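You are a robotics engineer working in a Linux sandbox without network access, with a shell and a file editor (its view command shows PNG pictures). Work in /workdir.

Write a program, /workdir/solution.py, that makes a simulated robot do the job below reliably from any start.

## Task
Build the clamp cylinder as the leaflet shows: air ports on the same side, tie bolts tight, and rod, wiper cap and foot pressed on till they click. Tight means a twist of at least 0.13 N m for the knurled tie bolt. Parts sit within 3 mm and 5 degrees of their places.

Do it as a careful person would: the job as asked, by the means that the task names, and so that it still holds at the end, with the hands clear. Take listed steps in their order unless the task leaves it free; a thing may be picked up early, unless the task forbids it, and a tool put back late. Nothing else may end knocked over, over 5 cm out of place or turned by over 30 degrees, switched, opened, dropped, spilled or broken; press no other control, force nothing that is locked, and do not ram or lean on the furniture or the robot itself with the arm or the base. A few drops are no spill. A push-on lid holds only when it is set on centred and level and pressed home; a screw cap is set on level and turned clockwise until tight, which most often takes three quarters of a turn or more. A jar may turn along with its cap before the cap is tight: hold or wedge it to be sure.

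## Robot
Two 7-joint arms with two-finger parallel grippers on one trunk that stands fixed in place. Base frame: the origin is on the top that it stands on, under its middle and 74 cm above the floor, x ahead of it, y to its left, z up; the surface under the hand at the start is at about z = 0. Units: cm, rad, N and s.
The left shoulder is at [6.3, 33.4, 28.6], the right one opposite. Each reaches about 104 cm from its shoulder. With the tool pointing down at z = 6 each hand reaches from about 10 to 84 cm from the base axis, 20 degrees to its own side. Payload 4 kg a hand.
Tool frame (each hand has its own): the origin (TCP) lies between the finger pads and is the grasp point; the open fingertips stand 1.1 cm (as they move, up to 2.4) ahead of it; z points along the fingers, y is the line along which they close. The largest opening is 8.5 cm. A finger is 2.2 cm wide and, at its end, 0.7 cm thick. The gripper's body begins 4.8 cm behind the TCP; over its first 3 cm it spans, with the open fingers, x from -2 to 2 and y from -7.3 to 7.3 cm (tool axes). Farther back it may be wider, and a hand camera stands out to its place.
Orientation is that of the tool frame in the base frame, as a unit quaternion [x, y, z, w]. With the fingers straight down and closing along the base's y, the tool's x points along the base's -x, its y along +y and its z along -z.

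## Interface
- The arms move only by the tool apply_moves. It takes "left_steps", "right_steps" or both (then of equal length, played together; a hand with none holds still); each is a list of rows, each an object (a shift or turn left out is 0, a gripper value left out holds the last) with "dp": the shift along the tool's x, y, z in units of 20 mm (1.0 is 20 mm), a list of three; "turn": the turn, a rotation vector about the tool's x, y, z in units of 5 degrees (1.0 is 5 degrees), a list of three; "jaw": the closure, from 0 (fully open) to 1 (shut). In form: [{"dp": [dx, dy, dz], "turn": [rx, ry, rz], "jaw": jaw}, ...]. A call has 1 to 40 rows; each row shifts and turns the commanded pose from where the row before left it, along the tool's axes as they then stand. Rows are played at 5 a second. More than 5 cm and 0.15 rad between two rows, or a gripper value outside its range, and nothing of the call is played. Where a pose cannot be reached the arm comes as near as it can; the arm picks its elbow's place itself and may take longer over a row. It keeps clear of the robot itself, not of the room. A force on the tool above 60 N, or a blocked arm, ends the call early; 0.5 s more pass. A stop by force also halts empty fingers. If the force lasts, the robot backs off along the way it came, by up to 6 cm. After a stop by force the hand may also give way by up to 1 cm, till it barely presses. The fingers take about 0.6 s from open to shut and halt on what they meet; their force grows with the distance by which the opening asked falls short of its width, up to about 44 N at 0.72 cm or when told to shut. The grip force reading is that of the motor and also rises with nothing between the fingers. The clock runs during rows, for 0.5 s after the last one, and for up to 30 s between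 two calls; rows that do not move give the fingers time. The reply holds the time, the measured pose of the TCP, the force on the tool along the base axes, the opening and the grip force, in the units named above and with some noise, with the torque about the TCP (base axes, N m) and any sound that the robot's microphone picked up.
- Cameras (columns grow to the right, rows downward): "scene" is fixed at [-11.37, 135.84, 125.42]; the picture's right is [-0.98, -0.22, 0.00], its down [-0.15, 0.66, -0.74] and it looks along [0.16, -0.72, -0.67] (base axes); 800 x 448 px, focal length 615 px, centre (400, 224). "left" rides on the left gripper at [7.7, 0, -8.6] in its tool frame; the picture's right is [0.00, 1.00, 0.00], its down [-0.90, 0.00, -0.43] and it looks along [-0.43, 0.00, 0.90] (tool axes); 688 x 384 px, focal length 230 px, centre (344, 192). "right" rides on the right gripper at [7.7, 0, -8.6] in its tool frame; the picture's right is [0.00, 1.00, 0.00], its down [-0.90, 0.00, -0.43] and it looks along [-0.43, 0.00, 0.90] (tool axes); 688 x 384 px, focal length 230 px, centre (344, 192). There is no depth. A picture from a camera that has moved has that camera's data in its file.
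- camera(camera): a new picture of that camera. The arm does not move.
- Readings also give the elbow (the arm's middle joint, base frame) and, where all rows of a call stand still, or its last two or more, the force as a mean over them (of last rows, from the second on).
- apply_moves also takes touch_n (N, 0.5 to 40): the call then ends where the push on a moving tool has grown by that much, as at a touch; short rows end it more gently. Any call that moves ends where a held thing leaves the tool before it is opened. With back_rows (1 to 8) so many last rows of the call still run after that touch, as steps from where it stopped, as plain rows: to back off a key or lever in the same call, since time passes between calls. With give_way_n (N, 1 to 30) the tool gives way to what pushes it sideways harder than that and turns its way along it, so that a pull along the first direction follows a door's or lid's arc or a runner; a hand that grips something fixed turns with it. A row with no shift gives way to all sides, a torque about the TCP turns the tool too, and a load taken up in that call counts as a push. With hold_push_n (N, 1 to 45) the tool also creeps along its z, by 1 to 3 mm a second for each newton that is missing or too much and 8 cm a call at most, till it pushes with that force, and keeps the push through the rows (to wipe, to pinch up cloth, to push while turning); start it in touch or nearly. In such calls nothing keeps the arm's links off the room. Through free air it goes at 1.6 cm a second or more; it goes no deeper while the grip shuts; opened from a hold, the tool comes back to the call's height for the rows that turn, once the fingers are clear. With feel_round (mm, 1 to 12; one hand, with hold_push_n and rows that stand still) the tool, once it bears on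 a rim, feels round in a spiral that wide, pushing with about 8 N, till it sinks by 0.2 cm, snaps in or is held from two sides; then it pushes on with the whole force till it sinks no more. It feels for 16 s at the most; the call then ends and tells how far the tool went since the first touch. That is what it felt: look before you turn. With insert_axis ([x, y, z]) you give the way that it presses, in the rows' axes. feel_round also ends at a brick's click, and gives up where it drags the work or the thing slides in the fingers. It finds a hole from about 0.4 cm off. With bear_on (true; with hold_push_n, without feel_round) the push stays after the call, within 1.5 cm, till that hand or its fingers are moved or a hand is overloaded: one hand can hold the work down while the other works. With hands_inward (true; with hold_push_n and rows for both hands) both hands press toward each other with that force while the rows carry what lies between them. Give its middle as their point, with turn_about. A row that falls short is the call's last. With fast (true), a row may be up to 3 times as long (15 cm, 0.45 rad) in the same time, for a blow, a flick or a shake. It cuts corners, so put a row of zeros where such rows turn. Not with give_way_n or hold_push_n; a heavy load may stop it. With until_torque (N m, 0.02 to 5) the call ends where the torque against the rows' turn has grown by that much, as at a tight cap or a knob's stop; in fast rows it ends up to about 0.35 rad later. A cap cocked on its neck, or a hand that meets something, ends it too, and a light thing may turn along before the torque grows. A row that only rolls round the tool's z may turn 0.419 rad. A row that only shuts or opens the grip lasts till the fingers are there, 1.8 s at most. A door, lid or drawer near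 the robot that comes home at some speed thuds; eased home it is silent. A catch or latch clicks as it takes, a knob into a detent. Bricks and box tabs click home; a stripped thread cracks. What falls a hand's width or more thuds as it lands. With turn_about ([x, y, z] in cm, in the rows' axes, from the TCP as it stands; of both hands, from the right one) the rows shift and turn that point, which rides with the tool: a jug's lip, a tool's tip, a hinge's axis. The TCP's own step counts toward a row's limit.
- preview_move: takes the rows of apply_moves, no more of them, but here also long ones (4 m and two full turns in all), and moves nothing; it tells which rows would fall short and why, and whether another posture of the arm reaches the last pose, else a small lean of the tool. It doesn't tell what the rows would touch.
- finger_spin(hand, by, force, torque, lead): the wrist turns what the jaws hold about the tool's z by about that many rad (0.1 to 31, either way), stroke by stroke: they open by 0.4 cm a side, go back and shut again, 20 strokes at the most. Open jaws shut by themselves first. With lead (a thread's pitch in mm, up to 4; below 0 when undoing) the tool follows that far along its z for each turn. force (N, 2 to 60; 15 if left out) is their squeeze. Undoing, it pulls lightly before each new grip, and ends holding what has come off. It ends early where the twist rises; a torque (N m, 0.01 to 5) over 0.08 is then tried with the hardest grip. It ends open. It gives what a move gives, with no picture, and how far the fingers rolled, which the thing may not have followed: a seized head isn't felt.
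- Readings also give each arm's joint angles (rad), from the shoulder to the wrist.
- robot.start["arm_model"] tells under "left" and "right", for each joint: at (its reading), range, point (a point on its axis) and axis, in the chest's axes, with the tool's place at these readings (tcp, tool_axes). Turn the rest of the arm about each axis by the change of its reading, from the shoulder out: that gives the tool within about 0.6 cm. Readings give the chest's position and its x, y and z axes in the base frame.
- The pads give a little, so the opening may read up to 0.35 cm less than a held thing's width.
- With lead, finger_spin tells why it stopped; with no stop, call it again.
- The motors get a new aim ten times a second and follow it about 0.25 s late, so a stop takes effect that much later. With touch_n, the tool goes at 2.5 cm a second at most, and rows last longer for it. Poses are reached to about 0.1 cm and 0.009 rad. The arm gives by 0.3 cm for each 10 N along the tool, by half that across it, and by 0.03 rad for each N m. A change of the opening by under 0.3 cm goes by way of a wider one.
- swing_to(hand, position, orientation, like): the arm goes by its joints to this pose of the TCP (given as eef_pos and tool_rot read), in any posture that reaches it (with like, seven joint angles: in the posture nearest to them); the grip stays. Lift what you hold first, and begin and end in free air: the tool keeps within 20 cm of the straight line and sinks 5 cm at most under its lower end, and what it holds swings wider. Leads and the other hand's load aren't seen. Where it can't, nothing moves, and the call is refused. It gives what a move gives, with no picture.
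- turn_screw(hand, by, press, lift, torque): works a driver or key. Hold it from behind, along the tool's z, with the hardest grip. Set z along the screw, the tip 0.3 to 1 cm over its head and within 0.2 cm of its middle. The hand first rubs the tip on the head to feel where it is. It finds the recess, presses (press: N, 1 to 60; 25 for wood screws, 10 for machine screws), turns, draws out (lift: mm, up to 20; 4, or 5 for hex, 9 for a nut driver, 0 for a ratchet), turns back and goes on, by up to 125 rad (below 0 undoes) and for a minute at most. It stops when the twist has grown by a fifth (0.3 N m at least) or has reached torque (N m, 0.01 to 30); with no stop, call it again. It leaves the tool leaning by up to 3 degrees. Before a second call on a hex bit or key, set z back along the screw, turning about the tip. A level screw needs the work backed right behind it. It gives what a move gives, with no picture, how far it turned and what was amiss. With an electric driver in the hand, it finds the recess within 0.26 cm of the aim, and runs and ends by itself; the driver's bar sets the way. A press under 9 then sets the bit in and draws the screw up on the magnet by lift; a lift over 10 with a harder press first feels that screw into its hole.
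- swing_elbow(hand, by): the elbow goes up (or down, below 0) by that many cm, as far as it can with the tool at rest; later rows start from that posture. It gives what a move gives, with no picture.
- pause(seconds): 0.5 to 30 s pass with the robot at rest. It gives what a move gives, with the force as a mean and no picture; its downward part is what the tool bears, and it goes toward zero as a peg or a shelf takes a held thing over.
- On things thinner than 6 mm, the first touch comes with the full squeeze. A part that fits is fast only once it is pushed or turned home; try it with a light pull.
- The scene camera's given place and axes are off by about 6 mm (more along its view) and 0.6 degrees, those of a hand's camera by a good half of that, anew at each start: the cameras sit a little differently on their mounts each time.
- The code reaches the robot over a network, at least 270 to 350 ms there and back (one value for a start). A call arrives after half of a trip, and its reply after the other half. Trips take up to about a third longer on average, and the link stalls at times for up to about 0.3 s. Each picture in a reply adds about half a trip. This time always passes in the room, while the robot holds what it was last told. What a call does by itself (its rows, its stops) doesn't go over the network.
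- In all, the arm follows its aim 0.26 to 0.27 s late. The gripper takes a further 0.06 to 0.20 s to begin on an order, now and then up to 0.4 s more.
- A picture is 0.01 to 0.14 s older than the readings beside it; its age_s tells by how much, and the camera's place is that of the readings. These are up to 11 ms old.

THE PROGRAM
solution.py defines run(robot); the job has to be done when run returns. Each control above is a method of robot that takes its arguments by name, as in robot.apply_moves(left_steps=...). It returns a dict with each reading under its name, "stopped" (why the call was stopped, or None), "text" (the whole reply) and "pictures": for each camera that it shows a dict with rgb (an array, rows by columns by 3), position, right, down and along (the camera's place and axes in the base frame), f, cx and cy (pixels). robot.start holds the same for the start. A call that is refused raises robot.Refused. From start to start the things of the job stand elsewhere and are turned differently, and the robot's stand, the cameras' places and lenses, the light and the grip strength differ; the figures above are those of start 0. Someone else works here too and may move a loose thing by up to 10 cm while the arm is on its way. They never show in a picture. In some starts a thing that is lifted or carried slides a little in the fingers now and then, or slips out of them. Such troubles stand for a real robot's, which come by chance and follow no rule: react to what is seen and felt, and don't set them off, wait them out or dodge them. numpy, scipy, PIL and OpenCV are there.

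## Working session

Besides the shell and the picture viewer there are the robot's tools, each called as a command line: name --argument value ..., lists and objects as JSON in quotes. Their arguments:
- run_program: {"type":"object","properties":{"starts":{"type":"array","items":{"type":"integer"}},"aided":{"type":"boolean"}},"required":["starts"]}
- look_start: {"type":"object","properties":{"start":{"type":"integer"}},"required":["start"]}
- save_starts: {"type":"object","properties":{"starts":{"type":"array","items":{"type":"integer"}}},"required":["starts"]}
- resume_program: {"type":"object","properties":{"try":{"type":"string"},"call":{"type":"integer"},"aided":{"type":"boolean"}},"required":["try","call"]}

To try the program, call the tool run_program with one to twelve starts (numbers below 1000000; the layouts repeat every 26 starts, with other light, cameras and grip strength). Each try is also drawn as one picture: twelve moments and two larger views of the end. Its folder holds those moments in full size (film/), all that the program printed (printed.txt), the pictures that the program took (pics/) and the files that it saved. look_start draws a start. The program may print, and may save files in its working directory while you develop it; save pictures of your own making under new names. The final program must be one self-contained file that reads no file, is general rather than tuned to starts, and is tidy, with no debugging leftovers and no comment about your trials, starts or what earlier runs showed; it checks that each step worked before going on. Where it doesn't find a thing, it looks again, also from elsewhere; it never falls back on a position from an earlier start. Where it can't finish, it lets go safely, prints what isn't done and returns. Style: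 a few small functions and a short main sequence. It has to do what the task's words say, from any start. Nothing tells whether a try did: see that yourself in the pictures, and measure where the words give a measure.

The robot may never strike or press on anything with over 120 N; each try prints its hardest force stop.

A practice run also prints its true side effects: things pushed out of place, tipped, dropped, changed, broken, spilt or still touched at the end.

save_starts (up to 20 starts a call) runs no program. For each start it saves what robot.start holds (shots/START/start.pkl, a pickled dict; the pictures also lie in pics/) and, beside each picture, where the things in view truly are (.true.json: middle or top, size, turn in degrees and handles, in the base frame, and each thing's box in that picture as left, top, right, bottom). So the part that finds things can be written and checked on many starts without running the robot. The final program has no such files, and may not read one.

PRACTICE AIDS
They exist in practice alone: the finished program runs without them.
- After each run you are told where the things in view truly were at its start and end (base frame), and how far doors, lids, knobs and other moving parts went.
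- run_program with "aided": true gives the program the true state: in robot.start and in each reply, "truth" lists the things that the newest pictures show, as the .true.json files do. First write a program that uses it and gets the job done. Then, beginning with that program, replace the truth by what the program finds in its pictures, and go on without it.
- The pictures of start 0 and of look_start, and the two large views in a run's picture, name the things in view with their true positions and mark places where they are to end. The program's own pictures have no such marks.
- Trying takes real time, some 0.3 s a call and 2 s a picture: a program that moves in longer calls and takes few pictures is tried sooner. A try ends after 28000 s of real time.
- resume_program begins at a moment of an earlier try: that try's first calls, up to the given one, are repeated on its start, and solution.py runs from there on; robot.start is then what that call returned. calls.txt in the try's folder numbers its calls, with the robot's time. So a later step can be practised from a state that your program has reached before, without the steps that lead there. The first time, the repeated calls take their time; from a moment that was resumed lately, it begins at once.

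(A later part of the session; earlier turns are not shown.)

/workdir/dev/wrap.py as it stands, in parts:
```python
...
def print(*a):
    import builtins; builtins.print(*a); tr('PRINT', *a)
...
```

```bash
cd /workdir && cat src/f_steps.py src/g_main.py dev/wrap.py
```

```text
# ---------------------------------------------------------------- handling parts

@dataclass(frozen=True)
class Step:
    """One step of the leaflet. Heights are those of the part's bottom over the bench."""
    kind: Kind
    gates: tuple            # where it has to enter something on its way down
    seat: float
    release: float = None   # where the hand has to let it slide, as the rod would meet the palm
    press: float = None     # opening of the fingers that press it home
    corner: float = None    # direction of a bolt's hole, from the air port


ROD_TOP, ROD_SHOULDER = 20.7, 19.3
STROKE = 96
OPEN_ROOM = 1.6


def axis_of(bench, step):
    return bench.centre + (0 if step.corner is None else HOLE_PITCH * np.sqrt(2) * heading(bench.port + step.corner))


def grip_pose(part, yaw, tilt):
    """Where the TCP stands to grip a part; leaning fingers take it with their lower corners."""
    point, side = part.pos + part.kind.tips * UP, 0
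    if tilt:
        point, side = at_height(part.pos - .3 * heading(yaw), max(part.kind.tips - .3, .1)), FINGER_WIDTH / 2
    return point - pointing(yaw, tilt).apply([side, 0, finger_length(part.kind.width)])


def awkwardness(arm, posts, gap, pos, yaw, tilt=0, sweep=0):
    """The cost of a pose of the hand, which may then turn by sweep either way; infinite where it can't be had."""
    winding = abs(arm.winding(pos, yaw)) + sweep
    if winding > WRIST_RANGE or not arm.reaches(pos, pointing(yaw, tilt)):
        return np.inf
    strain = (winding / WRIST_RANGE) ** 2 + apart(pos, arm.shoulder) / 30 + max(apart(pos, arm.shoulder) - 60, 0) * 2
    return crowding(posts, gap, pos, pointing(yaw, tilt)) + strain


def fitting_yaw(bench, arm, step, turn=None):
    """The best yaw for the hand that fits a part, and its cost. turn is the hand's yaw less the part's port."""
    kind, axis = step.kind, axis_of(bench, step)
    yaws, sweep = np.arange(0, 360, 90 if any(part.kind is BOLT for part in bench.fitted) else 15), 0
    if step.corner is not None:
        yaws, sweep = step.corner + np.array([0, 180]), STROKE / 2
    elif kind is FRONT_CAP:
        yaws = np.array([turn])
    lift, posts = kind.tips + finger_length(kind.width), np.vstack([bench.posts(but=arm.part), ROBOT_POSTS])
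    posts = posts[np.linalg.norm(posts[:, :2] - bench.centre[:2], axis=1) > 4.5]
    if not arm.reaches(at_height(axis, max(step.gates[0], ROD_TOP * (sweep > 0)) + HEAD_ROOM + lift), pointing(0)):
        return 0, np.inf
    pos = at_height(axis, (step.release or step.seat) + lift)
    costs = {yaw: awkwardness(arm, posts, kind.width + 1.1, pos, yaw, 0, sweep) + abs(wrap(yaw - arm.yaw)) / 400
             for yaw in bench.port + yaws}
    return min(costs.items(), key=lambda item: item[1])


def grips(bench, part, step):
    """The ways to grip a part for a step, best first, as (arm, yaw, tilt)."""
    posts, costs = np.vstack([bench.posts(but=part), ROBOT_POSTS]), {}
    for arm in bench.arms:
        fitting = None if part.kind is FRONT_CAP else fitting_yaw(bench, arm, step)[1]
        for yaw in range(0, 360, 10):
            upright = fitting or fitting_yaw(bench, arm, step, yaw - part.port)[1]
            for tilt in (0, 10, 18, 25, 31, 37) if part.kind.racked is None else (0,):
                cost = awkwardness(arm, posts, part.kind.width + OPEN_ROOM, grip_pose(part, yaw, tilt), yaw, tilt)
                cost += (8 + tilt / 5 if tilt else upright) + min(abs(wrap(yaw - arm.yaw)), 10) / 30
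                costs[arm, yaw, tilt] = cost + min(apart(arm.pos, part.pos), 20) / 40
    return sorted((grip for grip in costs if costs[grip] < np.inf), key=costs.get)


def hover_pose(part, yaw, tilt):
    back = part.kind.height - part.kind.tips + part.kind.radius + 3
    return grip_pose(part, yaw, tilt) - pointing(yaw, tilt).apply([0, 0, back])


def choose_grip(bench, part, step):
    """The best grip that the robot can get to."""
    refused = []
    for arm, yaw, tilt in grips(bench, part, step):
        if any(arm is other and tilt == leaning and abs(wrap(yaw - turn)) < 25 for other, turn, leaning in refused):
            continue
        bench.make_way(arm)
        poses = bench.route(arm, hover_pose(part, yaw, tilt), yaw, tilt)
        if arm.can_follow(poses + line(poses[-1], (grip_pose(part, yaw, tilt), pointing(yaw, tilt)))):
            return arm, yaw, tilt
        refused.append((arm, yaw, tilt))
    raise Setback(f'the {part.kind.name} is out of reach')


def approach(bench, part, step):
    """Brings a hand over the part, following it if it is not where it was; gives the arm, its yaw and its tilt."""
    others = [other for other in bench.loose if other is not part]
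    for _ in range(5):
        arm, yaw, tilt = grip = choose_grip(bench, part, step)
        expected = part.pos
        bench.travel(arm, hover_pose(part, yaw, tilt), yaw, tilt)
        if locate(arm.look(), part, others, 2.5):
            if apart(part.pos, expected) < 1.2 and (part.kind is not FRONT_CAP or grip in grips(bench, part, step)[:6]):
                return grip
            continue
        bench.travel(arm, at_height(part.pos, part.pos[2] + part.kind.height + 24), yaw, tilt)
        if not locate(arm.look(), part, others, 14):
            break
    bench.loose.remove(part)
    raise Setback(f'the {part.kind.name} is not where it was seen')


def pick_up(bench, part, step):
    """Grips a part and lifts it; gives the arm that holds it."""
    arm, yaw, tilt = approach(bench, part, step)
    kind, hover, pos = part.kind, arm.pos, grip_pose(part, yaw, tilt)
    if arm.move(pos + .15 * UP, .5, gap=kind.width + OPEN_ROOM, touch_n=6):
        arm.settle(pos)
        arm.set_gap(0)
    if abs(arm.gap - kind.width) > .45:
        arm.set_gap(kind.width + OPEN_ROOM)
        arm.move(hover)
        raise Setback(f'the fingers missed the {kind.name}')
    arm.part, arm.hold = part, arm.rot.inv().apply(part.pos - arm.pos) * [1, 0, 1]
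    part.port -= arm.yaw
    arm.move(at_height(arm.pos, arm.pos[2] + 6), 2) if not tilt else arm.move(hover, 2)
    return arm


def put_down(bench, arm):
    """Sets the held part down on a free spot of the bench that is easy to reach."""
    part, tilt = arm.part, round(arm.tilt)
    posts = np.vstack([bench.posts(but=part), ROBOT_POSTS])

    def cost(spot, yaw):
        room = min(level_room(spot[None], posts).min() - part.kind.radius, 7)
        pos = spot - pointing(yaw, tilt).apply(arm.hold)
        return awkwardness(arm, posts, part.kind.width + 1.1, pos, yaw, tilt) + (7 - room) ** 2 + apart(spot, part.pos) / 30

    spot, yaw = min(((at_height(arm.shoulder + radius * heading(azimuth), 0), azimuth + 180 + turn)
                     for radius in range(29, 48, 3) for azimuth in range(-70, 71, 5) for turn in (-40, 0, 40)),
                    key=lambda option: cost(*option))
    bench.travel(arm, spot + 2 * UP - pointing(yaw, tilt).apply(arm.hold), yaw, tilt)
    arm.lower(spot - .5 * UP, .25, 4)
    part.pos, part.port = spot, part.port + arm.yaw
    arm.let_go()
    arm.move(arm.pos - arm.aim.apply([0, 0, 6]))


def take(bench, step):
    """Takes up a part for a step in an upright grip; gives the arm that holds it."""
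    if all(part.kind is not step.kind for part in bench.loose):
        bench.survey()
    parts = [part for part in bench.loose if part.kind is step.kind]
    if not parts:
        raise Setback(f'the {step.kind.name} was not found')
    part = min(parts, key=lambda part: apart(part.pos, bench.centre))
    for _ in range(3):
        arm = pick_up(bench, part, step)
        if abs(arm.tilt) < 3:
            return arm
        put_down(bench, arm)
    raise Setback(f'no upright grip on the {step.kind.name}')


def feel_in(arm, axis, z, depth, span):
    """Lowers the held part through a gate at height z by light touches, shifting it till it goes in."""
    steps = np.arange(-span, span + .001, .02)
    shifts = np.stack(np.meshgrid(steps, steps, [0]), -1).reshape(-1, 3)
    chance = 1 / (1 + (shifts ** 2).sum(1) / .1 ** 2)
    if arm.bottom[2] > z + .7:
        arm.lower(at_height(axis, z + .4), .5, 5)
    for _ in range(24):
        aim = axis + shifts[chance.argmax()]
        if arm.lower(at_height(aim, z - depth - .2), .15, 3.5) < z - depth + .15:
            return aim
        for tried in aim, arm.bottom:
            chance *= 1 - .6 * np.exp(-np.linalg.norm((axis + shifts - tried)[:, :2], axis=1) ** 2 / (2 * .07 ** 2))
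        arm.move(arm.pos + .35 * UP)
    raise Setback(f'the {arm.part.kind.name} would not go in')


def insert(bench, arm, step):
    """Carries the held part to the fixture, lowers it through its gates to its seat and lets go."""
    part, axis = arm.part, axis_of(bench, step)
    yaw = fitting_yaw(bench, arm, step, -part.port)[0]
    bench.travel(arm, at_height(axis, step.gates[0] + HEAD_ROOM) - pointing(yaw).apply(arm.hold), yaw)
    end, aim = step.release or step.seat, axis
    for gate in step.gates:
        aim = feel_in(arm, axis, gate, min(.5, gate - end), .3)
    if arm.lower(at_height(aim, end - (0 if step.release else .3)), .3, 5) > end + .3:
        feel_in(arm, aim, arm.bottom[2], arm.bottom[2] - end - .15, .15)
    part.pos, part.port = at_height(axis, step.seat), bench.port
    bench.loose.remove(part)
    bench.fitted.append(part)
    arm.let_go()


def press_home(bench, arm, step):
    """Presses a part down with the fingertips till it clicks."""
    top = at_height(bench.centre, step.seat + step.kind.height + finger_length(step.press))
    arm.move(top + 1.6 * UP)
    arm.set_gap(step.press)
    for force in (18, 28, 38):
        arm.move(top - 1.5 * UP, .2, touch_n=force)
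        arm.move(top + 1.2 * UP)
        if arm.clicked:
            return
    raise Setback(f'the {step.kind.name} did not click')


def strokes(arm, count):
    """Runs a bolt down with the fingers, stroke by stroke."""
    yaw, pos = arm.yaw, arm.pos
    turn = [{'turn': [0, 0, STROKE / 20]}] * 4
    back = [{'turn': [0, 0, -STROKE / 20]}] * 4
    for done in range(0, count, 3):
        arm.play(([{'jaw': jaw(BOLT.width - .4)}] + turn + [{'jaw': jaw(2.5)}] + back) * min(3, count - done))
        arm.move(pos)


def run_down(bench, arm, step):
    arm.aim = pointing(round((arm.yaw - bench.port) / 45) * 45 + bench.port + STROKE / 2)
    arm.move(at_height(axis_of(bench, step), 16.4 + finger_length(BOLT.width)), gap=2.5)
    strokes(arm, 18)


def tighten(bench, step):
    """Turns a bolt till the twist is enough; gives the angle that took."""
    arm = min(bench.arms, key=lambda arm: fitting_yaw(bench, arm, step)[1] + min(apart(arm.pos, bench.centre), 20) / 10)
    yaw, pos = fitting_yaw(bench, arm, step)[0], at_height(axis_of(bench, step), 16.3 + finger_length(BOLT.width))
    bench.make_way(arm)
    arm.set_gap(2.8)
    bench.travel(arm, pos + 2 * UP, yaw)
    if not arm.move(pos, .5, touch_n=6):
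        raise Setback('the fingers met something at a tie bolt')
    turned = 0
    for _ in range(12):
        arm.aim = pointing(yaw + STROKE / 2)
        arm.move(pos)
        arm.set_gap(0)
        tight = not arm.play([{'turn': [0, 0, STROKE / 100]}] * 20, until_torque=.16)
        turned += wrap(yaw + STROKE / 2 - arm.yaw)
        arm.set_gap(2.5)
        if tight:
            arm.aim = pointing(arm.yaw)
            return turned
    raise Setback('a tie bolt does not get tight')


def fit(bench, step):
    arm = take(bench, step)
    arm.clicked = False
    insert(bench, arm, step)
    if step.press is not None:
        press_home(bench, arm, step)
    if step.corner is not None:
        run_down(bench, arm, step)


# ---------------------------------------------------------------- the job

INSIDE = (Step(BUFFER, (3.0,), 2.6),
          Step(PISTON, (3.6,), 2.0),
          Step(SEAL, (6.8,), 4.4),
          Step(GUIDE_RING, (6.8,), 5.2),
          Step(PLATE, (6.8,), 6.0),
          Step(ROD, (6.8,), 5.5, press=0),
          Step(BUFFER, (ROD_TOP, ROD_SHOULDER), 7.3, release=14.3),
          Step(BARREL, (ROD_TOP, 6.8), 2.6, release=5.9),
          Step(FRONT_CAP, (ROD_TOP, ROD_SHOULDER, 12.6), 12.2),
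          Step(BUSH, (ROD_TOP, ROD_SHOULDER, 16.1), 13.7))
BOLTS = tuple(Step(BOLT, (14.4, 2.6), 2.4, corner=corner) for corner in (225, 315, 45, 135))
OUTSIDE = (Step(WIPER, (ROD_TOP, ROD_SHOULDER, 16.9), 15.6, press=1.9),
           Step(BOOT, (ROD_TOP, ROD_SHOULDER), 17.2),
           Step(FOOT, (ROD_TOP,), 19.4, press=0))


def persist(bench, action, *arguments):
    """Tries an action again after a setback."""
    for tries_left in (2, 1, 0):
        try:
            return action(bench, *arguments)
        except Setback as setback:
            print(setback)
            if not tries_left or any(arm.part for arm in bench.arms):
                raise


def run(robot):
    bench = Bench(robot)
    try:
        persist(bench, Bench.survey)
        for step in INSIDE + BOLTS:
            persist(bench, fit, step)
        for _ in range(2):
            for step in BOLTS[::2] + BOLTS[1::2]:
                persist(bench, tighten, step)
        for step in OUTSIDE:
            persist(bench, fit, step)
        print('done')
    except Setback as setback:
        print('not done:', setback)
    for arm in bench.arms:
        bench.park(arm)


# ================================================================ DEV WRAPPER
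import pickle, time as _time, traceback, functools
np.set_printoptions(suppress=True, precision=2, linewidth=170)
_T = []; _LOG = []; _G = {}
def tr(*a):
    _T.append('%7.1f ' % _G['bench'].arms[0].readings['time'] + ' '.join(str(np.round(x, 2)) if isinstance(x, (float, np.ndarray)) else str(x) for x in a))
def _truth(name, xy, z=None):
    T = [t for t in _G.get('truth', []) if t['name'] == name]
    return min(T, key=lambda t: apart(t['centre'], xy) + (0 if z is None else abs(t['foot_top_z'][0] - z))) if T else None
def _show(name, xy, z=None):
    t = _truth(name, xy, z)
    return t and 'TRUE d=%s z=%s yaw=%s tilt=%s' % (np.round(np.array(t['centre'][:2]) - xy[:2], 2), t['foot_top_z'], t['yaw'], t['tilt'])
def hook(owner, name):
    def deco(f):
        old = globals()[name] if owner is None else getattr(owner, name)
        new = lambda *a, **k: f(old, *a, **k)
        globals().__setitem__(name, new) if owner is None else setattr(owner, name, new)
    return deco
@hook(Bench, '__init__')
def _(old, s, robot): _G['bench'] = s; old(s, robot)
@hook(Arm, 'look')
def _(old, s, tag=None):
    import sys
    r = s.robot.camera(camera=s.side); _G['truth'] = r.get('truth', []); p = r['pictures'][s.side]
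    tag = tag or sys._getframe(2).f_code.co_name
    _LOG.append(dict(tag=tag, side=s.side, pos=s.pos, quat=s.rot.as_quat(), gap=s.gap, mount=s.mount.copy(), truth=_G['truth'], time=s.readings['time'], kind=_G.get('kind'),
                     hold=s.hold if s.part else None, port=s.part.port if s.part else None, pic={k: p[k] for k in ('f', 'cx', 'cy')}))
    return View(s, p)
@hook(Arm, 'play')
def _(old, s, rows, **k):
    try: return old(s, rows, **k)
    finally:
        r = s.readings; heard = r.pop('heard', None)
        if heard or (r['stopped'] and not ('touch_n' in k and 'changed by as' in r['stopped'])) or 'until_torque' in k:
            tr('   play', s.side, len(rows), k, s.pos, round(s.yaw, 1), 'gap', s.gap, r[s.side + '_gripper_force'], 'F', r[s.side + '_force'], 'Mz', r[s.side + '_moment'][2], heard or '', (r['stopped'] or '')[:70])
@hook(Arm, 'lower')
def _(old, s, point, step, touch):
    z = old(s, point, step, touch)
    tr('   lower', round(point[2], 2), '->', round(z, 2), 'aim', (point - _G.get('axis', point))[:2], 'at', (s.bottom - _G.get('axis', point))[:2], 'F', s.readings[s.side + '_force'], 'STOP' if s.readings['stopped'] else '')
    return z
@hook(Arm, 'can_follow')
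def _(old, s, poses):
    ok = old(s, poses)
    if not ok: tr('   cannot', s.side, poses[-1][0], s.robot.preview_move(**{s.side + '_steps': s.rows(poses[::-(len(poses) // 40 + 1)][::-1])})['text'][:300].replace('\n', ' '))
    return ok
@hook(Bench, 'travel')
def _(old, s, arm, pos, yaw, tilt=0):
    try: old(s, arm, pos, yaw, tilt)
    except Setback: tr('   TRAVEL FAILED', arm.side, pos, yaw, tilt, 'at', arm.pos, round(arm.yaw), arm.readings[arm.side + '_joint angles']); raise
    e = np.array(arm.readings[arm.side + '_elbow']) - arm.shoulder; w = arm.pos - arm.rot.apply([0, 0, 31]) - arm.shoulder
    side = np.cross(w / np.hypot(*w[:2]), e)[2]
    if abs(side) > 12 or abs(arm.joints[2]) > 70: tr('   elbow aside', arm.side, round(side), arm.joints[:3].round(), pos)
@hook(Bench, 'take_stock')
def _(old, s, views):
    old(s, views); tr('stock', len(views), 'missing', [k.name for k in s.missing()], 'centre', s.centre, s.port, s.edges)
@hook(None, 'locate')
def _(old, view, part, others, span):
    was = part.pos; ok = old(view, part, others, span)
    tr('  locate', part.kind.name, view.arm.side, round(view.arm.yaw), round(view.arm.tilt), ok, part.pos, 'moved', round(apart(was, part.pos), 1), round(part.port, 1) if part.kind is FRONT_CAP else '', _show(part.kind.name, part.pos))
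    return ok
@hook(None, 'pick_up')
def _(old, bench, part, step):
    arm = old(bench, part, step); tr('  held', arm.side, 'gap', arm.gap, arm.readings[arm.side + '_gripper_force'], 'hold', arm.hold); return arm
@hook(None, 'feel_in')
def _(old, arm, axis, z, depth, span):
    if _G.pop('fresh', 0) and AIDED:
        arm.look('held'); tr('  over gate', round(arm.yaw), 'bottom z', round(arm.bottom[2], 2), _show(arm.part.kind.name, arm.bottom, arm.bottom[2]))
    return old(arm, axis, z, depth, span)
@hook(None, 'fit')
def _(old, bench, step):
    _G.update(kind=step.kind.name, axis=axis_of(bench, step), fresh=1); tr('==', step.kind.name, step.corner or '')
    old(bench, step)
    if AIDED:
        arm = min(bench.arms, key=lambda a: apart(a.pos, bench.centre)); arm.move(at_height(arm.pos, max(arm.pos[2] + 5, 25 if step.seat > 6 and step.kind is not PLATE or step.kind in (BARREL, BOLT, ROD) else 0)))
        arm.look('after'); tr('  after', _show(step.kind.name, axis_of(bench, step), step.seat), _show(FRONT_CAP.name, bench.centre) if step.corner else '')
@hook(None, 'tighten')
def _(old, bench, step):
    t = old(bench, step); tr('== tightened', step.corner, round(t))
    if AIDED:
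        arm = min(bench.arms, key=lambda a: apart(a.pos, bench.centre)); arm.look('tight'); tr('  after', _show(BOLT.name, axis_of(bench, step)), _show(FRONT_CAP.name, bench.centre))
    return t
@hook(Arm, 'unwind')
def _(old, s):
    old(s); tr('unwound', s.side, s.pos, s.joints.round(), s.readings['stopped'] or '')
_run = run
def print(*a):
    import builtins; builtins.print(*a); tr('PRINT', *a)
def run(robot):
    global AIDED
    AIDED = 'truth' in robot.start
    try: _run(robot)
    except Exception: print(traceback.format_exc()[-600:])
    finally:
        open('trace.txt', 'w').write('\n'.join(_T) + '\n'); b = _G['bench']
        pickle.dump(dict(log=_LOG, centre=b.centre, port=b.port, mounts={a.side: a.mount for a in b.arms}), open('log2.pkl', 'wb'))
```

```bash
cd /workdir && ls runs/015_start21 && cut -c1-220 runs/015_start21/trace.txt | grep -v "lower" | head -90
```

```text
calls.txt
film
film.png
log2.pkl
pics
printed.txt
solution.py
trace.txt
    8.5 unwound right [37.44  3.56 36.01] [50. 23.  2. 67. -1. 90.  1.] 
   20.8 unwound left [45.98 28.3  35.94] [ 5. 12. -1. 83.  0. 85.  0.] 
   52.1 stock 10 missing ['yellow buffer'] centre [25.6 14.8  0. ] None {1: np.float64(79.60000000000241), -1: np.float64(49.599999999999426)}
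  109.9 stock 10 missing ['yellow buffer'] centre [26.   14.98  0.  ] 180.02 {1: np.float64(79.60000000000241), -1: np.float64(49.99999999999943)}
  141.9 stock 14 missing [] centre [26.   14.98  0.  ] 180.02 {1: np.float64(80.00000000000242), -1: np.float64(49.99999999999943)}
  141.9 == yellow buffer 
  168.7   locate yellow buffer left 20 0 True [36.19 12.49  0.  ] moved 0.2  TRUE d=[0.01 0.01] z=[0.0, 1.0] yaw=-151.0 tilt=0
  176.6   held left gap 3.54 34.7 hold [0.01 0.   2.68]
  180.7   over gate -255 bottom z 4.4 TRUE d=[0.02 0.07] z=[4.4, 5.4] yaw=-65.0 tilt=0
  193.6   after TRUE d=[0.1  0.12] z=[2.6, 3.6] yaw=-65.0 tilt=0 
  193.6 == piston 
  197.1   locate piston left -220 0 True [32.01  1.51  2.4 ] moved 0.1  TRUE d=[-0.01 -0.01] z=[2.4, 7.2] yaw=-90.0 tilt=0
  206.4   held left gap 2.35 34.7 hold [0.05 0.   5.28]
  208.9   over gate -225 bottom z 5.04 TRUE d=[-0.01 -0.05] z=[5.0, 9.9] yaw=-95.0 tilt=0
  219.6   after TRUE d=[0.1  0.02] z=[2.0, 6.8] yaw=-94.0 tilt=0 
  219.6 == blue piston seal 
  223.7   locate blue piston seal left -180 18 True [22.52 32.09  0.  ] moved 0.1  TRUE d=[-0.02  0.01] z=[0.0, 0.8] yaw=-5.0 tilt=0
  232.3   held left gap 4.91 33.9 hold [0.92 0.   2.23]
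  242.3   locate blue piston seal left -160 0 True [32.99 42.67  0.  ] moved 0.9  TRUE d=[0.41 0.23] z=[-0.3, 3.4] yaw=13.0 tilt=31
  248.5 PRINT the fingers missed the blue piston seal
  248.5 == blue piston seal 
  250.7   locate blue piston seal left -160 0 True [33.49 42.01  0.  ] moved 0.8  TRUE d=[ 0.01 -0.01] z=[0.0, 0.8] yaw=14.0 tilt=0
  256.9 PRINT the fingers missed the blue piston seal
  256.9 == blue piston seal 
  259.1   locate blue piston seal left -160 0 True [33.49 42.03  0.  ] moved 0.0  TRUE d=[ 0.01 -0.03] z=[0.0, 0.8] yaw=14.0 tilt=0
  268.4   held left gap 4.95 34.9 hold [-0.02  0.    2.23]
  271.5   over gate -195 bottom z 8.21 TRUE d=[-0.01 -0.02] z=[8.2, 9.1] yaw=-21.0 tilt=1
  282.5   after TRUE d=[-0.    0.02] z=[4.4, 5.2] yaw=-21.0 tilt=0 
  282.5 == black guide ring 
  287.4   locate black guide ring left -190 0 True [44.85 37.03  0.  ] moved 0.2  TRUE d=[ 0.05 -0.03] z=[0.0, 0.8] yaw=160.0 tilt=0
  297.8   held left gap 4.69 34.8 hold [0.01 0.   2.31]
  302.0   over gate -195 bottom z 8.2 TRUE d=[ 0.06 -0.08] z=[8.2, 9.0] yaw=155.0 tilt=0
  332.3   after TRUE d=[-0.    0.02] z=[5.2, 6.0] yaw=155.0 tilt=0 
  332.3 == piston plate 
  345.6   locate piston plate right -180 0 True [ 7.65 19.29  0.  ] moved 0.1  TRUE d=[-0.05  0.01] z=[0.0, 0.8] yaw=89.0 tilt=0
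  353.0   held right gap 4.89 34.9 hold [0.05 0.   2.26]
  355.9   over gate -135 bottom z 8.14 TRUE d=[ 0.04 -0.05] z=[8.1, 8.9] yaw=134.0 tilt=0
  365.6   after TRUE d=[-0.    0.02] z=[6.0, 6.8] yaw=134.0 tilt=0 
  365.6 == piston rod 
  378.4   locate piston rod left -240 0 True [32.01 -5.23  2.6 ] moved 0.0  TRUE d=[-0.01 -0.07] z=[2.6, 17.9] yaw=-90.0 tilt=0
  387.9   held left gap 1.41 34.6 hold [-0.01 -0.   14.17]
  390.4   over gate -240 bottom z 8.46 TRUE d=[ 0.   -0.19] z=[8.5, 23.8] yaw=-90.0 tilt=0
  405.3    play left 14 {'touch_n': 18} [26.21 14.83 23.08] -240.2 gap 0.01 26.7 F [-0.5, 0.1, 0.8] Mz -0.02 snap stopped in row 13 (left hand): the force on the tool changed by as muc
  407.5   after TRUE d=[-0.    0.02] z=[5.5, 20.7] yaw=-90.0 tilt=0 
  407.5 == yellow buffer 
  418.8   locate yellow buffer left -20 31 True [-4.16 36.42  0.  ] moved 0.2  TRUE d=[ 0.06 -0.02] z=[0.0, 1.0] yaw=-110.0 tilt=0
  427.5   held left gap 3.61 34.7 hold [ 0.92 -0.    2.54]
  442.6   locate yellow buffer left -140 0 True [26.78 53.91  0.  ] moved 0.0  TRUE d=[-0.08 -0.01] z=[0.0, 1.0] yaw=135.0 tilt=0
  452.4   held left gap 3.57 34.6 hold [0.01 0.   2.75]
  456.4   over gate -195 bottom z 22.07 TRUE d=[-0.03  0.06] z=[22.1, 23.1] yaw=81.0 tilt=1
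  471.2   after TRUE d=[-0.    0.02] z=[7.3, 8.3] yaw=84.0 tilt=0 
  471.2 == cylinder barrel 
  476.4   locate cylinder barrel left -110 0 True [14.35 53.97  0.  ] moved 0.6  TRUE d=[ 0.05 -0.07] z=[0.0, 10.0] yaw=64.0 tilt=0
  485.4   held left gap 5.58 35.3 hold [-0.08 -0.   10.43]
  489.9   over gate -195 bottom z 22.21 TRUE d=[-0.04 -0.02] z=[22.2, 32.3] yaw=-21.0 tilt=0
  508.5   after TRUE d=[-0.    0.02] z=[2.6, 12.6] yaw=-23.0 tilt=0 
  508.5 == front end cap 
  508.5    cannot left [  8.41 -29.3    4.71] left hand would fall short: row 19 (row 19: the arm would meet the robot's body; short by 2.6 cm and 0.0 rad; no clear posture reaches the last pose from here)
  508.5    cannot left [  8.7  -29.59   4.71] left hand would fall short: row 18, 19 (row 18: the arm would meet the robot's body; short by 2.0 cm and 0.0 rad; no clear posture reaches the last pose from here)
  508.5    cannot left [  8.27 -29.53   4.75] left hand would fall short: row 20 (row 20: the arm would meet the robot's body; short by 3.3 cm and 0.0 rad; no clear posture reaches the last pose from here)
  508.5    cannot left [  8.47 -29.73   4.75] left hand would fall short: row 20, 21 (row 20: the arm would meet the robot's body; short by 3.2 cm and 0.0 rad; no clear posture reaches the last pose from here)
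  508.5    cannot left [  8.81 -30.     4.71] left hand would fall short: row 18, 19, 20 (row 18: the arm would meet the robot's body; short by 1.6 cm and 0.0 rad; no clear posture reaches the last pose from here)
  508.5    cannot left [  7.48 -29.38   4.71] left hand would fall short: row 32, 33, 34 (row 32: the arm would meet the robot's body; short by 1.6 cm and 0.0 rad; no clear posture reaches the last pose from here)
  508.5    cannot left [  8.14 -29.76   4.76] left hand would fall short: row 19, 20 (row 19: the arm would meet the robot's body; short by 2.2 cm and 0.0 rad; no clear posture reaches the last pose from here)
  508.5    cannot left [  8.55 -30.     4.75] left hand would fall short: row 15, 17, 18, 19 (row 15: the arm would meet the robot's body; short by 0.4 cm and 0.0 rad; no clear posture reaches the last pose from here)
  508.5    cannot left [  8.24 -29.86   4.76] left hand would fall short: row 18, 19, 20 (row 18: the arm would meet the robot's body; short by 1.7 cm and 0.0 rad; no clear posture reaches the last pose from here)
  508.5    cannot left [  7.65 -29.58   4.75] left hand would fall short: row 29, 30, 32, 33, 34 (row 29: the arm would meet the robot's body; short by 1.0 cm and 0.07 rad; no clear posture reaches the last pose from her
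  508.5    cannot left [  7.24 -29.72   4.71] left hand would fall short: row 20, 21, 22, 23, 24, 25, 26 (row 20: the arm would meet the other arm; short by 2.5 cm and 0.14 rad; no clear posture reaches the last pose fro
  508.5    cannot left [  8.28 -30.     4.76] left hand would fall short: row 16, 18, 19, 20 (row 16: the arm would meet the robot's body; short by 1.7 cm and 0.017 rad; no clear posture reaches the last pose from here)
  508.5    cannot left [  7.82 -29.79   4.76] left hand would fall short: row 27, 28, 29, 30 (row 27: the arm would meet the robot's body; short by 1.0 cm and 0.07 rad; no clear posture reaches the last pose from here)
  508.5    cannot left [  7.49 -29.81   4.75] left hand would fall short: row 20, 21, 22, 23, 24, 25, 26 (row 20: the arm would meet the other arm; short by 1.9 cm and 0.105 rad; no clear posture reaches the last pose fr
  508.5    cannot left [  7.98 -30.03   4.74] left hand would fall short: row 16, 18, 19, 20 (row 16: the arm would meet the other arm; short by 1.5 cm and 0.035 rad; no clear posture reaches the last pose from here)
  508.5    cannot left [  7.97 -30.02   4.74] left hand would fall short: row 16, 18, 19, 20 (row 16: the arm would meet the other arm; short by 1.6 cm and 0.017 rad; no clear posture reaches the last pose from here)
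  508.5    cannot left [  7.97 -30.     4.74] left hand would fall short: row 17, 19, 20, 21 (row 17: the arm would meet the other arm; short by 2.9 cm and 0.017 rad; no clear posture reaches the last pose from here)
  508.5    cannot left [  7.74 -29.9    4.76] left hand would fall short: row 20, 21, 22, 23, 24, 25, 26 (row 20: the arm would meet the other arm; short by 0.9 cm and 0.052 rad; no clear posture reaches the last pose fr
  508.5    cannot left [  7.2  -30.14   4.71] left hand would fall short: row 16, 17, 18, 19, 20, 21, 22, 23, 24, 25 (row 16: the arm would meet the other arm; short by 0.3 cm and 0.017 rad; no clear posture reaches the 
  508.5    cannot left [  8.02 -30.03   4.74] left hand would fall short: row 26, 27, 28, 29 (row 26: the arm would meet the robot's body; short by 1.8 cm and 0.122 rad; no clear posture reaches the last pose from here)
  508.5    cannot left [  7.46 -30.09   4.75] left hand would fall short: row 16, 17, 18, 19, 20, 21, 22 (row 16: the arm would meet the other arm; short by 1.7 cm and 0.087 rad; no clear posture reaches the last pose fr
  508.5    cannot left [  7.97 -29.98   4.74] left hand would fall short: row 16, 17, 19, 20, 21 (row 16: the arm would meet the robot's body; short by 2.0 cm and 0.017 rad; no clear posture reaches the last pose from he
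  508.5    cannot left [  8.03 -30.01   4.74] left hand would fall short: row 21, 22, 23, 24, 25, 26 (row 21: the arm would meet the other arm; short by 2.1 cm and 0.122 rad; no clear posture reaches the last pose from h
  508.5    cannot left [  7.73 -30.05   4.76] left hand would fall short: row 17, 18, 19, 20, 21, 22 (row 17: the arm would meet the other arm; short by 2.7 cm and 0.122 rad; no clear posture reaches the last pose from h
  508.5    cannot left [  7.64 -30.13   4.66] left hand would fall short: row 16, 17, 19, 20, 21 (row 16: the arm would meet the other arm; short by 0.5 cm and 0.0 rad; no clear posture reaches the last pose from here)
  508.5    cannot left [  8.25 -30.29   4.66] left hand would fall short: row 26, 27, 28, 29 (row 26: the arm would meet the robot's body; short by 2.1 cm and 0.14 rad; no clear posture reaches the last pose from here)
  508.5    cannot left [  7.75 -30.29   4.66] left hand would fall short: row 17, 19, 20, 21 (row 17: the arm would meet the other arm; short by 4.2 cm and 0.087 rad; no clear posture reaches the last pose from here)
  508.5    cannot left [  7.62 -29.93   4.66] left hand would fall short: row 16, 17, 19, 20, 21 (row 16: the arm would meet the robot's body; short by 1.5 cm and 0.0 rad; no clear posture reaches the last pose from here
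  508.5    cannot left [  8.   -30.     4.81] left hand would fall short: row 24, 25, 26, 27 (row 24: the arm would meet the other arm; short by 2.1 cm and 0.14 rad; no clear posture reaches the last pose from here)
  508.5    cannot left [  8.   -30.     4.81] left hand would fall short: row 15, 16, 20 (row 15: the arm would meet the robot's body; short by 3.5 cm and 0.0 rad; no clear posture reaches the last pose from here)
  508.5    cannot left [  8.   -30.     4.81] left hand would fall short: row 21, 22, 23, 24 (row 21: the arm would meet the other arm; short by 2.3 cm and 0.122 rad; no clear posture reaches the last pose from here)
  508.5    cannot left [  8.   -30.     4.81] left hand would fall short: row 16, 17 (row 16: the arm would meet the other arm; short by 3.0 cm and 0.035 rad; no clear posture reaches the last pose from here)
  508.5    cannot left [  8.36 -30.13   4.66] left hand would fall short: row 21, 22, 23, 24, 25, 26 (row 21: the arm would meet the other arm; short by 0.4 cm and 0.017 rad; no clear posture reaches the last pose from h
```

```bash
cd /workdir && cut -c1-230 runs/015_start19/trace.txt | head -50; cat runs/015_start19/printed.txt | tail -20
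```

```text
    8.8 unwound left [41.63 -2.   36.  ] [47. 26.  4. 63. -2. 91.  2.] 
   21.8 unwound right [ 44.38 -48.78  35.96] [-21.  14.   2.  80.  -0.  86.   1.] 
   54.0 stock 10 missing [] centre [26.  -4.8  0. ] None {1: np.float64(60.40000000000214), -1: np.float64(69.99999999999972)}
  111.3 stock 10 missing [] centre [26.   -5.01  0.  ] 180.1 {1: np.float64(59.600000000002126), -1: np.float64(69.99999999999972)}
  111.3 == yellow buffer 
  111.3    cannot left [ 10.8  -21.2    2.69] left hand would fall short: row 11 (row 11: the arm would meet the other arm; short by 0.6 cm and 0.035 rad; another posture of the arm reaches the last pose)
  111.3    cannot left [ 10.8  -21.2    2.69] left hand would fall short: row 8, 9 (row 8: the arm would meet the robot's body; short by 0.8 cm and 0.0 rad; no clear posture reaches the last pose from here; it does with the tool t
  111.3    cannot left [ 10.8  -21.2    2.69] left hand would fall short: row 21, 22, 23, 24 (row 21: the arm would meet the other arm; short by 0.8 cm and 0.105 rad; no clear posture reaches the last pose from here; it does with 
  127.6   locate yellow buffer left -160 0 True [ 10.49 -21.35   0.  ] moved 0.3  TRUE d=[ 0.01 -0.05] z=[0.0, 1.0] yaw=26.0 tilt=0
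  135.8   held left gap 3.58 34.3 hold [-0.08 -0.    2.63]
  139.2   over gate -210 bottom z 4.42 TRUE d=[0.   0.04] z=[4.5, 5.5] yaw=-24.0 tilt=0
  141.5    lower 3.4 -> 3.44 aim [0. 0.] at [-0.08  0.06] F [-0.1, -0.3, 0.4] 
  144.2    lower 2.4 -> 2.69 aim [0. 0.] at [ 0.03 -0.01] F [0.3, 0.7, 1.0] STOP
  146.0    lower 2.3 -> 2.69 aim [0. 0.] at [ 0.05 -0.01] F [0.0, -0.6, 0.3] STOP
  148.7   after TRUE d=[-0.    0.01] z=[2.6, 3.6] yaw=-24.0 tilt=0 
  148.7 == piston 
  159.6   locate piston right -140 0 True [ 31.98 -18.47   2.4 ] moved 0.1  TRUE d=[ 0.02 -0.03] z=[2.4, 7.2] yaw=-90.0 tilt=0
  171.2   held right gap 2.36 33.8 hold [0.15 0.   5.24]
  173.6   over gate -135 bottom z 5.39 TRUE d=[-0.02 -0.09] z=[5.4, 10.3] yaw=-85.0 tilt=0
  176.1    lower 4.0 -> 3.93 aim [0. 0.] at [ 0.08 -0.16] F [0.5, 0.7, -0.2] 
  178.7    lower 2.9 -> 2.77 aim [0. 0.] at [ 0.   -0.15] F [1.1, 2.0, -0.2] 
  180.9    lower 1.7 -> 2.0 aim [0. 0.] at [0.02 0.02] F [0.4, 0.5, 0.4] STOP
  183.8   after TRUE d=[-0.    0.01] z=[2.0, 6.8] yaw=-85.0 tilt=0 
  183.8 == blue piston seal 
  196.8   locate blue piston seal left 40 0 True [ 21.98 -16.65   0.  ] moved 0.2  TRUE d=[ 0.02 -0.05] z=[0.0, 0.8] yaw=163.0 tilt=0
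  205.0   held left gap 4.9 34.4 hold [-0.05  0.    2.24]
  208.1   over gate 90 bottom z 8.22 TRUE d=[-0.01  0.  ] z=[8.2, 9.0] yaw=-147.0 tilt=0
  210.4    lower 7.2 -> 7.07 aim [0. 0.] at [-0.1  -0.19] F [0.3, 0.1, 0.4] 
  212.9    lower 6.1 -> 6.63 aim [0. 0.] at [0.02 0.04] F [-1.0, 0.3, 0.2] STOP
  216.4    lower 6.1 -> 6.04 aim [-0.04 -0.08] at [-0.11 -0.05] F [-0.2, 1.1, 0.1] 
  219.4    lower 4.1 -> 4.38 aim [-0.04 -0.08] at [-0.06 -0.1 ] F [0.2, 1.2, 0.5] STOP
  221.9   after TRUE d=[-0.1  -0.09] z=[4.4, 5.2] yaw=-147.0 tilt=0 
  221.9 == black guide ring 
  234.9   locate black guide ring right -180 0 True [ 9.02 -0.4   0.  ] moved 0.2  TRUE d=[-0.12  0.  ] z=[0.0, 0.8] yaw=6.0 tilt=0
  243.4   held right gap 4.71 33.9 hold [0.04 0.   2.2 ]
  247.9   over gate -150 bottom z 8.36 TRUE d=[-0.16 -0.03] z=[8.3, 9.2] yaw=36.0 tilt=0
  250.2    lower 7.2 -> 7.14 aim [0. 0.] at [-0.05 -0.01] F [0.7, -0.1, -0.1] 
  252.5    lower 6.1 -> 6.61 aim [0. 0.] at [0.05 0.02] F [-0.1, 0.7, -0.7] STOP
  256.2    lower 6.1 -> 6.04 aim [-0.08 -0.02] at [-0.01 -0.01] F [-0.6, -0.2, 0.0] 
  258.5    lower 4.9 -> 5.22 aim [-0.08 -0.02] at [-0.03  0.01] F [0.4, -0.3, 0.0] STOP
  261.1   after TRUE d=[-0.1   0.01] z=[5.2, 6.0] yaw=36.0 tilt=0 
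  261.1 == piston plate 
  273.8   locate piston plate left 30 0 True [34.1  13.21  0.  ] moved 0.1  TRUE d=[ 0.   -0.01] z=[0.0, 0.8] yaw=105.0 tilt=0
  282.3   held left gap 4.84 33.1 hold [ 0.03 -0.    2.28]
  285.6   over gate 90 bottom z 8.21 TRUE d=[ 0.03 -0.02] z=[8.2, 9.0] yaw=165.0 tilt=0
  288.0    lower 7.2 -> 7.2 aim [0. 0.] at [-0.21 -0.27] F [0.8, -1.2, -0.4] 
  290.9    lower 6.1 -> 6.06 aim [0. 0.] at [-0.01  0.02] F [-0.5, -0.5, -1.0] 
  292.7    lower 5.7 -> 5.98 aim [0. 0.] at [ 0.03 -0.01] F [0.8, 0.1, 0.3] STOP
  295.3   after TRUE d=[-0.    0.01] z=[6.0, 6.8] yaw=166.0 tilt=0 
  295.3 == piston rod 
the right hand could not get where it should
not done: the right hand could not get where it should
~~~~~~~~^^^^^
  File "solution.py", line 641, in park
    self.travel(arm, spot, bearing(spot - arm.shoulder) + 180)
    ~~~~~~~~~~~^^^^^^^^^^^^^^^^^^^^^^^^^^^^^^^^^^^^^^^^^^^^^^^
  File "solution.py", line 1042, in <lambda>
    new = lambda *a, **k: f(old, *a, **k)
                          ~^^^^^^^^^^^^^^
  File "solution.py", line 1074, in _
    try: old(s, arm, pos, yaw, tilt)
         ~~~^^^^^^^^^^^^^^^^^^^^^^^^
  File "solution.py", line 634, in travel
    raise Setback(f'the {arm.side} hand could not get where it should')
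<run_path>.Setback: the right hand could not get where it should
```

```bash
cd /workdir && cut -c1-260 runs/015_start19/trace.txt | tail -n +51 | grep -v lower | tail -20; echo; grep -v "cannot left" runs/015_start21/trace.txt | cut -c1-260 | tail -n 16; grep -c cannot runs/015_start21/trace.txt; grep "cannot right" runs/015_start21/trace.txt | cut -c1-250 | head -5
```

```text
  350.3   locate yellow buffer right 50 18 True [ 0.68 25.51  0.  ] moved 0.3  TRUE d=[ 0.02 -0.01] z=[0.0, 1.0] yaw=156.0 tilt=0
  359.5   held right gap 3.48 33.3 hold [0.86 0.   2.54]
  363.0    TRAVEL FAILED right [ 46.64 -26.29   4.68] 190 18 at [ 7.49 22.62 14.32] 30 [1.689, 0.654, -0.017, 1.532, 0.396, 0.869, 1.721]
  363.0 PRINT the right hand could not get where it should
  363.0 PRINT not done: the right hand could not get where it should
  365.7    TRAVEL FAILED right [ 39.83 -49.04  30.  ] 155.0 0 at [ 7.5  22.61 14.3 ] 30 [1.689, 0.656, -0.017, 1.532, 0.396, 0.869, 1.721]
  365.7 PRINT ~~~~~~~~^^^^^
  File "solution.py", line 641, in park
    self.travel(arm, spot, bearing(spot - arm.shoulder) + 180)
    ~~~~~~~~~~~^^^^^^^^^^^^^^^^^^^^^^^^^^^^^^^^^^^^^^^^^^^^^^^
  File "solution.py", line 1042, in <lambda>
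    new = lambda *a, **k: f(old, *a, **k)
                          ~^^^^^^^^^^^^^^
  File "solution.py", line 1074, in _
    try: old(s, arm, pos, yaw, tilt)
         ~~~^^^^^^^^^^^^^^^^^^^^^^^^
  File "solution.py", line 634, in travel
    raise Setback(f'the {arm.side} hand could not get where it should')
<run_path>.Setback: the right hand could not get where it should


  476.4   locate cylinder barrel left -110 0 True [14.35 53.97  0.  ] moved 0.6  TRUE d=[ 0.05 -0.07] z=[0.0, 10.0] yaw=64.0 tilt=0
  485.4   held left gap 5.58 35.3 hold [-0.08 -0.   10.43]
  489.9   over gate -195 bottom z 22.21 TRUE d=[-0.04 -0.02] z=[22.2, 32.3] yaw=-21.0 tilt=0
  492.4    lower 21.1 -> 21.0 aim [0. 0.] at [-0.11  0.1 ] F [0.2, -0.4, -0.9] 
  495.0    lower 20.0 -> 20.16 aim [0. 0.] at [ 0.02 -0.14] F [-0.4, -0.2, -0.4] 
  501.5    lower 7.2 -> 7.06 aim [0. 0.] at [0.03 0.06] F [0.6, 0.0, -2.3] 
  504.3    lower 6.1 -> 6.11 aim [0. 0.] at [-0.06 -0.03] F [-0.7, 1.3, -1.0] 
  505.8    lower 5.9 -> 5.92 aim [0. 0.] at [-0.12 -0.  ] F [0.9, 0.4, -0.5] 
  508.5   after TRUE d=[-0.    0.02] z=[2.6, 12.6] yaw=-23.0 tilt=0 
  508.5 == front end cap 
  508.5 PRINT the front end cap is out of reach
  508.5 == front end cap 
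  508.5 PRINT the front end cap is out of reach
  508.5 == front end cap 
  508.5 PRINT the front end cap is out of reach
  508.5 PRINT not done: the front end cap is out of reach
132
```

```bash
cd /workdir && grep -v "cannot" runs/015_start22/trace.txt | cut -c1-200 | grep -v "lower" | tail -n 60; tail -5 runs/015_start22/printed.txt
```

```text
  243.3   held left gap 4.7 32.8 hold [ 0.04 -0.    2.26]
  246.0   over gate -210 bottom z 8.22 TRUE d=[-0.01  0.01] z=[8.2, 9.0] yaw=156.0 tilt=0
  263.5   after TRUE d=[0.11 0.09] z=[5.2, 6.0] yaw=156.0 tilt=0 
  263.5 == piston plate 
  270.7   locate piston plate left -170 10 True [26.16 38.05  0.  ] moved 0.2  TRUE d=[-0.06 -0.05] z=[0.0, 0.8] yaw=-57.0 tilt=0
  279.3   held left gap 4.88 32.8 hold [ 0.78 -0.    2.26]
  292.6   locate piston plate left -160 0 True [33.27 43.37  0.  ] moved 0.3  TRUE d=[ 0.03 -0.07] z=[0.0, 0.8] yaw=-47.0 tilt=0
  303.2   held left gap 4.88 33.2 hold [-0.04 -0.    2.25]
  308.3   over gate -210 bottom z 8.23 TRUE d=[-0.06 -0.01] z=[8.2, 9.0] yaw=-90.0 tilt=0
  318.5   after TRUE d=[-0.09 -0.01] z=[6.0, 6.8] yaw=-90.0 tilt=0 
  318.5 == piston rod 
  327.1   locate piston rod right -220 0 True [ 36.95 -30.27   2.6 ] moved 0.4  TRUE d=[ 0.05 -0.03] z=[2.6, 17.9] yaw=-90.0 tilt=0
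  336.9   held right gap 1.4 32.8 hold [-0.03  0.   14.3 ]
  339.8   over gate -165 bottom z 8.5 TRUE d=[ 0.08 -0.01] z=[8.5, 23.8] yaw=-36.0 tilt=0
  347.3    play right 6 {'touch_n': 5} [30.98 -9.92 19.81] -165.4 gap 1.4 32.4 F [0.4, 0.6, -2.7] Mz 0.01 snap stopped in row 6 (right hand): the force on the tool changed by as muc
  357.9   after TRUE d=[0.11 0.09] z=[5.5, 20.7] yaw=-36.0 tilt=0 
  357.9 == yellow buffer 
  365.7   locate yellow buffer right -190 10 True [13.74 26.16  0.  ] moved 0.2  TRUE d=[-0.04 -0.06] z=[0.0, 1.0] yaw=153.0 tilt=0
  373.4   held right gap 3.52 32.5 hold [ 0.78 -0.    2.4 ]
  393.9   locate yellow buffer right -230 0 True [ 25.05 -55.44   0.  ] moved 0.2  TRUE d=[-0.05 -0.06] z=[0.0, 1.0] yaw=113.0 tilt=0
  402.6   held right gap 3.49 32.9 hold [-0.09 -0.    2.65]
  407.4   over gate -165 bottom z 22.14 TRUE d=[-0.01  0.  ] z=[22.1, 23.1] yaw=179.0 tilt=0
  422.8   after TRUE d=[0.11 0.09] z=[7.3, 8.3] yaw=-171.0 tilt=0 
  422.8 == cylinder barrel 
  431.9   locate cylinder barrel left -180 0 True [26.09 11.39  0.  ] moved 0.4  TRUE d=[0.01 0.01] z=[0.0, 10.0] yaw=-127.0 tilt=0
  441.1 PRINT the cylinder barrel slipped out of the fingers
  441.1 == cylinder barrel 
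  442.8    play left 4 {} [26.07 11.54 16.53] -179.9 gap 0.01 26.8 F [-0.7, 0.2, -0.6] Mz 0.01  stopped in row 1 (left hand): the held thing left the tool; the comman
  442.8    TRAVEL FAILED left [26.09 11.39 17.79] 180 0 at [26.07 11.54 16.53] -180 [0.745, 0.18, -0.079, 2.19, 0.019, 0.77, -0.838]
  442.8 PRINT stopped in row 1 (left hand): the held thing left the tool; the commanded pose is now the measured one
  442.8 == cylinder barrel 
  445.0   locate cylinder barrel left -180 0 True [25.72 13.07  0.  ] moved 1.7  TRUE d=[-0.02  0.03] z=[0.0, 10.0] yaw=-119.0 tilt=0
  448.2   locate cylinder barrel left -180 0 True [25.71 13.09  0.  ] moved 0.0  TRUE d=[-0.01  0.01] z=[0.0, 10.0] yaw=-119.0 tilt=0
  458.2   held left gap 5.58 33.1 hold [-0.05 -0.   10.46]
  461.5   over gate -210 bottom z 22.39 TRUE d=[ 0.03 -0.03] z=[22.4, 32.4] yaw=-148.0 tilt=0
  480.0   after TRUE d=[ 0.01 -0.01] z=[2.6, 12.6] yaw=-151.0 tilt=0 
  480.0 == front end cap 
  485.7   locate front end cap left -110 0 True [45.22 32.69  0.  ] moved 0.1 196.8 TRUE d=[-0.52 -0.19] z=[0.0, 3.9] yaw=-73.0 tilt=0
  491.9   locate front end cap left -190 0 True [45.21 32.69  0.  ] moved 0.0 197.0 TRUE d=[-0.51 -0.19] z=[0.0, 3.9] yaw=-73.0 tilt=0
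  504.4   held left gap 3.42 32.8 hold [-0.    0.    4.85]
  509.1   over gate -207 bottom z 22.57 TRUE d=[-0.56  0.05] z=[22.5, 26.4] yaw=-93.0 tilt=0
  528.0   after TRUE d=[-0.59 -0.01] z=[12.2, 16.1] yaw=-93.0 tilt=0 
  528.0 == bronze bush 
  539.0   locate bronze bush right 60 0 True [ 48.45 -43.07   0.  ] moved 0.1  TRUE d=[ 0.05 -0.03] z=[0.0, 3.2] yaw=-84.0 tilt=0
  549.0   held right gap 2.54 32.8 hold [ 0.01 -0.    4.93]
  554.5   over gate -165 bottom z 22.38 TRUE d=[-0.04 -0.01] z=[22.4, 25.6] yaw=50.0 tilt=0
  573.6   after TRUE d=[ 0.01 -0.01] z=[13.7, 16.9] yaw=51.0 tilt=0 
  573.6 == knurled tie bolt 225
  577.3   locate knurled tie bolt right -140 0 False [ 41.2 -26.    0. ] moved 0.0  TRUE d=[-4.2 -9.5] z=[0.0, 15.4] yaw=-90.0 tilt=0
  580.2   locate knurled tie bolt right -140 0 True [ 30.6  -23.34   0.  ] moved 10.9  TRUE d=[  6.4  -12.16] z=[0.0, 15.4] yaw=-90.0 tilt=0
  584.3   locate knurled tie bolt right -140 0 True [ 30.86 -21.45   0.  ] moved 1.9  TRUE d=[  6.14 -14.05] z=[0.0, 15.4] yaw=-90.0 tilt=0
  587.1   locate knurled tie bolt right -140 0 True [ 30.81 -20.92   0.  ] moved 0.5  TRUE d=[  6.19 -14.58] z=[0.0, 15.4] yaw=-90.0 tilt=0
  597.3 PRINT the fingers missed the knurled tie bolt
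  597.3 == knurled tie bolt 225
  599.4   locate knurled tie bolt right -140 0 True [ 30.89 -20.6    0.  ] moved 0.3  TRUE d=[  6.11 -14.9 ] z=[0.0, 15.4] yaw=-90.0 tilt=0
  608.5 PRINT the fingers missed the knurled tie bolt
  608.5 == knurled tie bolt 225
  610.7   locate knurled tie bolt right -140 0 True [ 30.97 -20.42   0.  ] moved 0.2  TRUE d=[  6.03 -15.08] z=[0.0, 15.4] yaw=-90.0 tilt=0
  620.8 PRINT the fingers missed the knurled tie bolt
  620.8 PRINT not done: the fingers missed the knurled tie bolt
stopped in row 1 (left hand): the held thing left the tool; the commanded pose is now the measured one
the fingers missed the knurled tie bolt
the fingers missed the knurled tie bolt
the fingers missed the knurled tie bolt
not done: the fingers missed the knurled tie bolt
```

```bash
cd /workdir && ls runs | tr '\n' ' '; echo; python3 - <<'E'
import re,glob
for f in sorted(glob.glob('runs/01[45]_*/trace.txt')):
    kind=None;out=[]
    for l in open(f):
        if '==' in l and 'tight' not in l: kind=l.split('==')[1].strip()
        m=re.search(r'over gate (\S+) bottom z (\S+) TRUE d=\[\s*(\S+)\s+(\S+)\s*\] z=\[(\S+), \S+\] yaw=\S+ tilt=(\S+)',l)
        if m:
            _,z,dx,dy,tz,tl=map(float,m.groups())
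            if (abs(dx)>.15 or abs(dy)>.15) and 'front' not in kind or abs(z-tz)>.15 or tl>1: out.append(f'{kind[:14]} {dx} {dy} dz={tz-z:.2f} tilt {tl}')
    print(f.split('/')[1], l.split()[0], out)
E
head -30 runs/015_start19/calls.txt | cut -c1-200 | tail -5; tail -8 runs/015_start19/calls.txt | cut -c1-300
```

```text
003_start2 004_start2 005_start0 006_start0 007_start16 008_start16 008_start42 008_start68 009_start16 010_start16 010_start42 012_start1 012_start12 012_start15 012_start16 012_start19 012_start21 012_start24 012_start4 012_start42 012_start68 012_start9 012_start94 013_start16 013_start42 014_start16 014_start21 014_start4 014_start9 015_start16 015_start19 015_start21 015_start22 015_start4 015_start9 
014_start16 645.6 []
26 45.0 s apply_moves
27 45.4 s camera
28 45.9 s preview_move
29 48.1 s apply_moves
30 48.4 s camera
196 355.0 s apply_moves
197 356.3 s apply_moves
198 358.0 s apply_moves
199 359.5 s apply_moves
200 361.7 s apply_moves
201 363.0 s apply_moves
202 364.4 s apply_moves
203 365.7 s apply_movesTraceback (most recent call last):
  File "<stdin>", line 10, in <module>
IndexError: list index out of range
```

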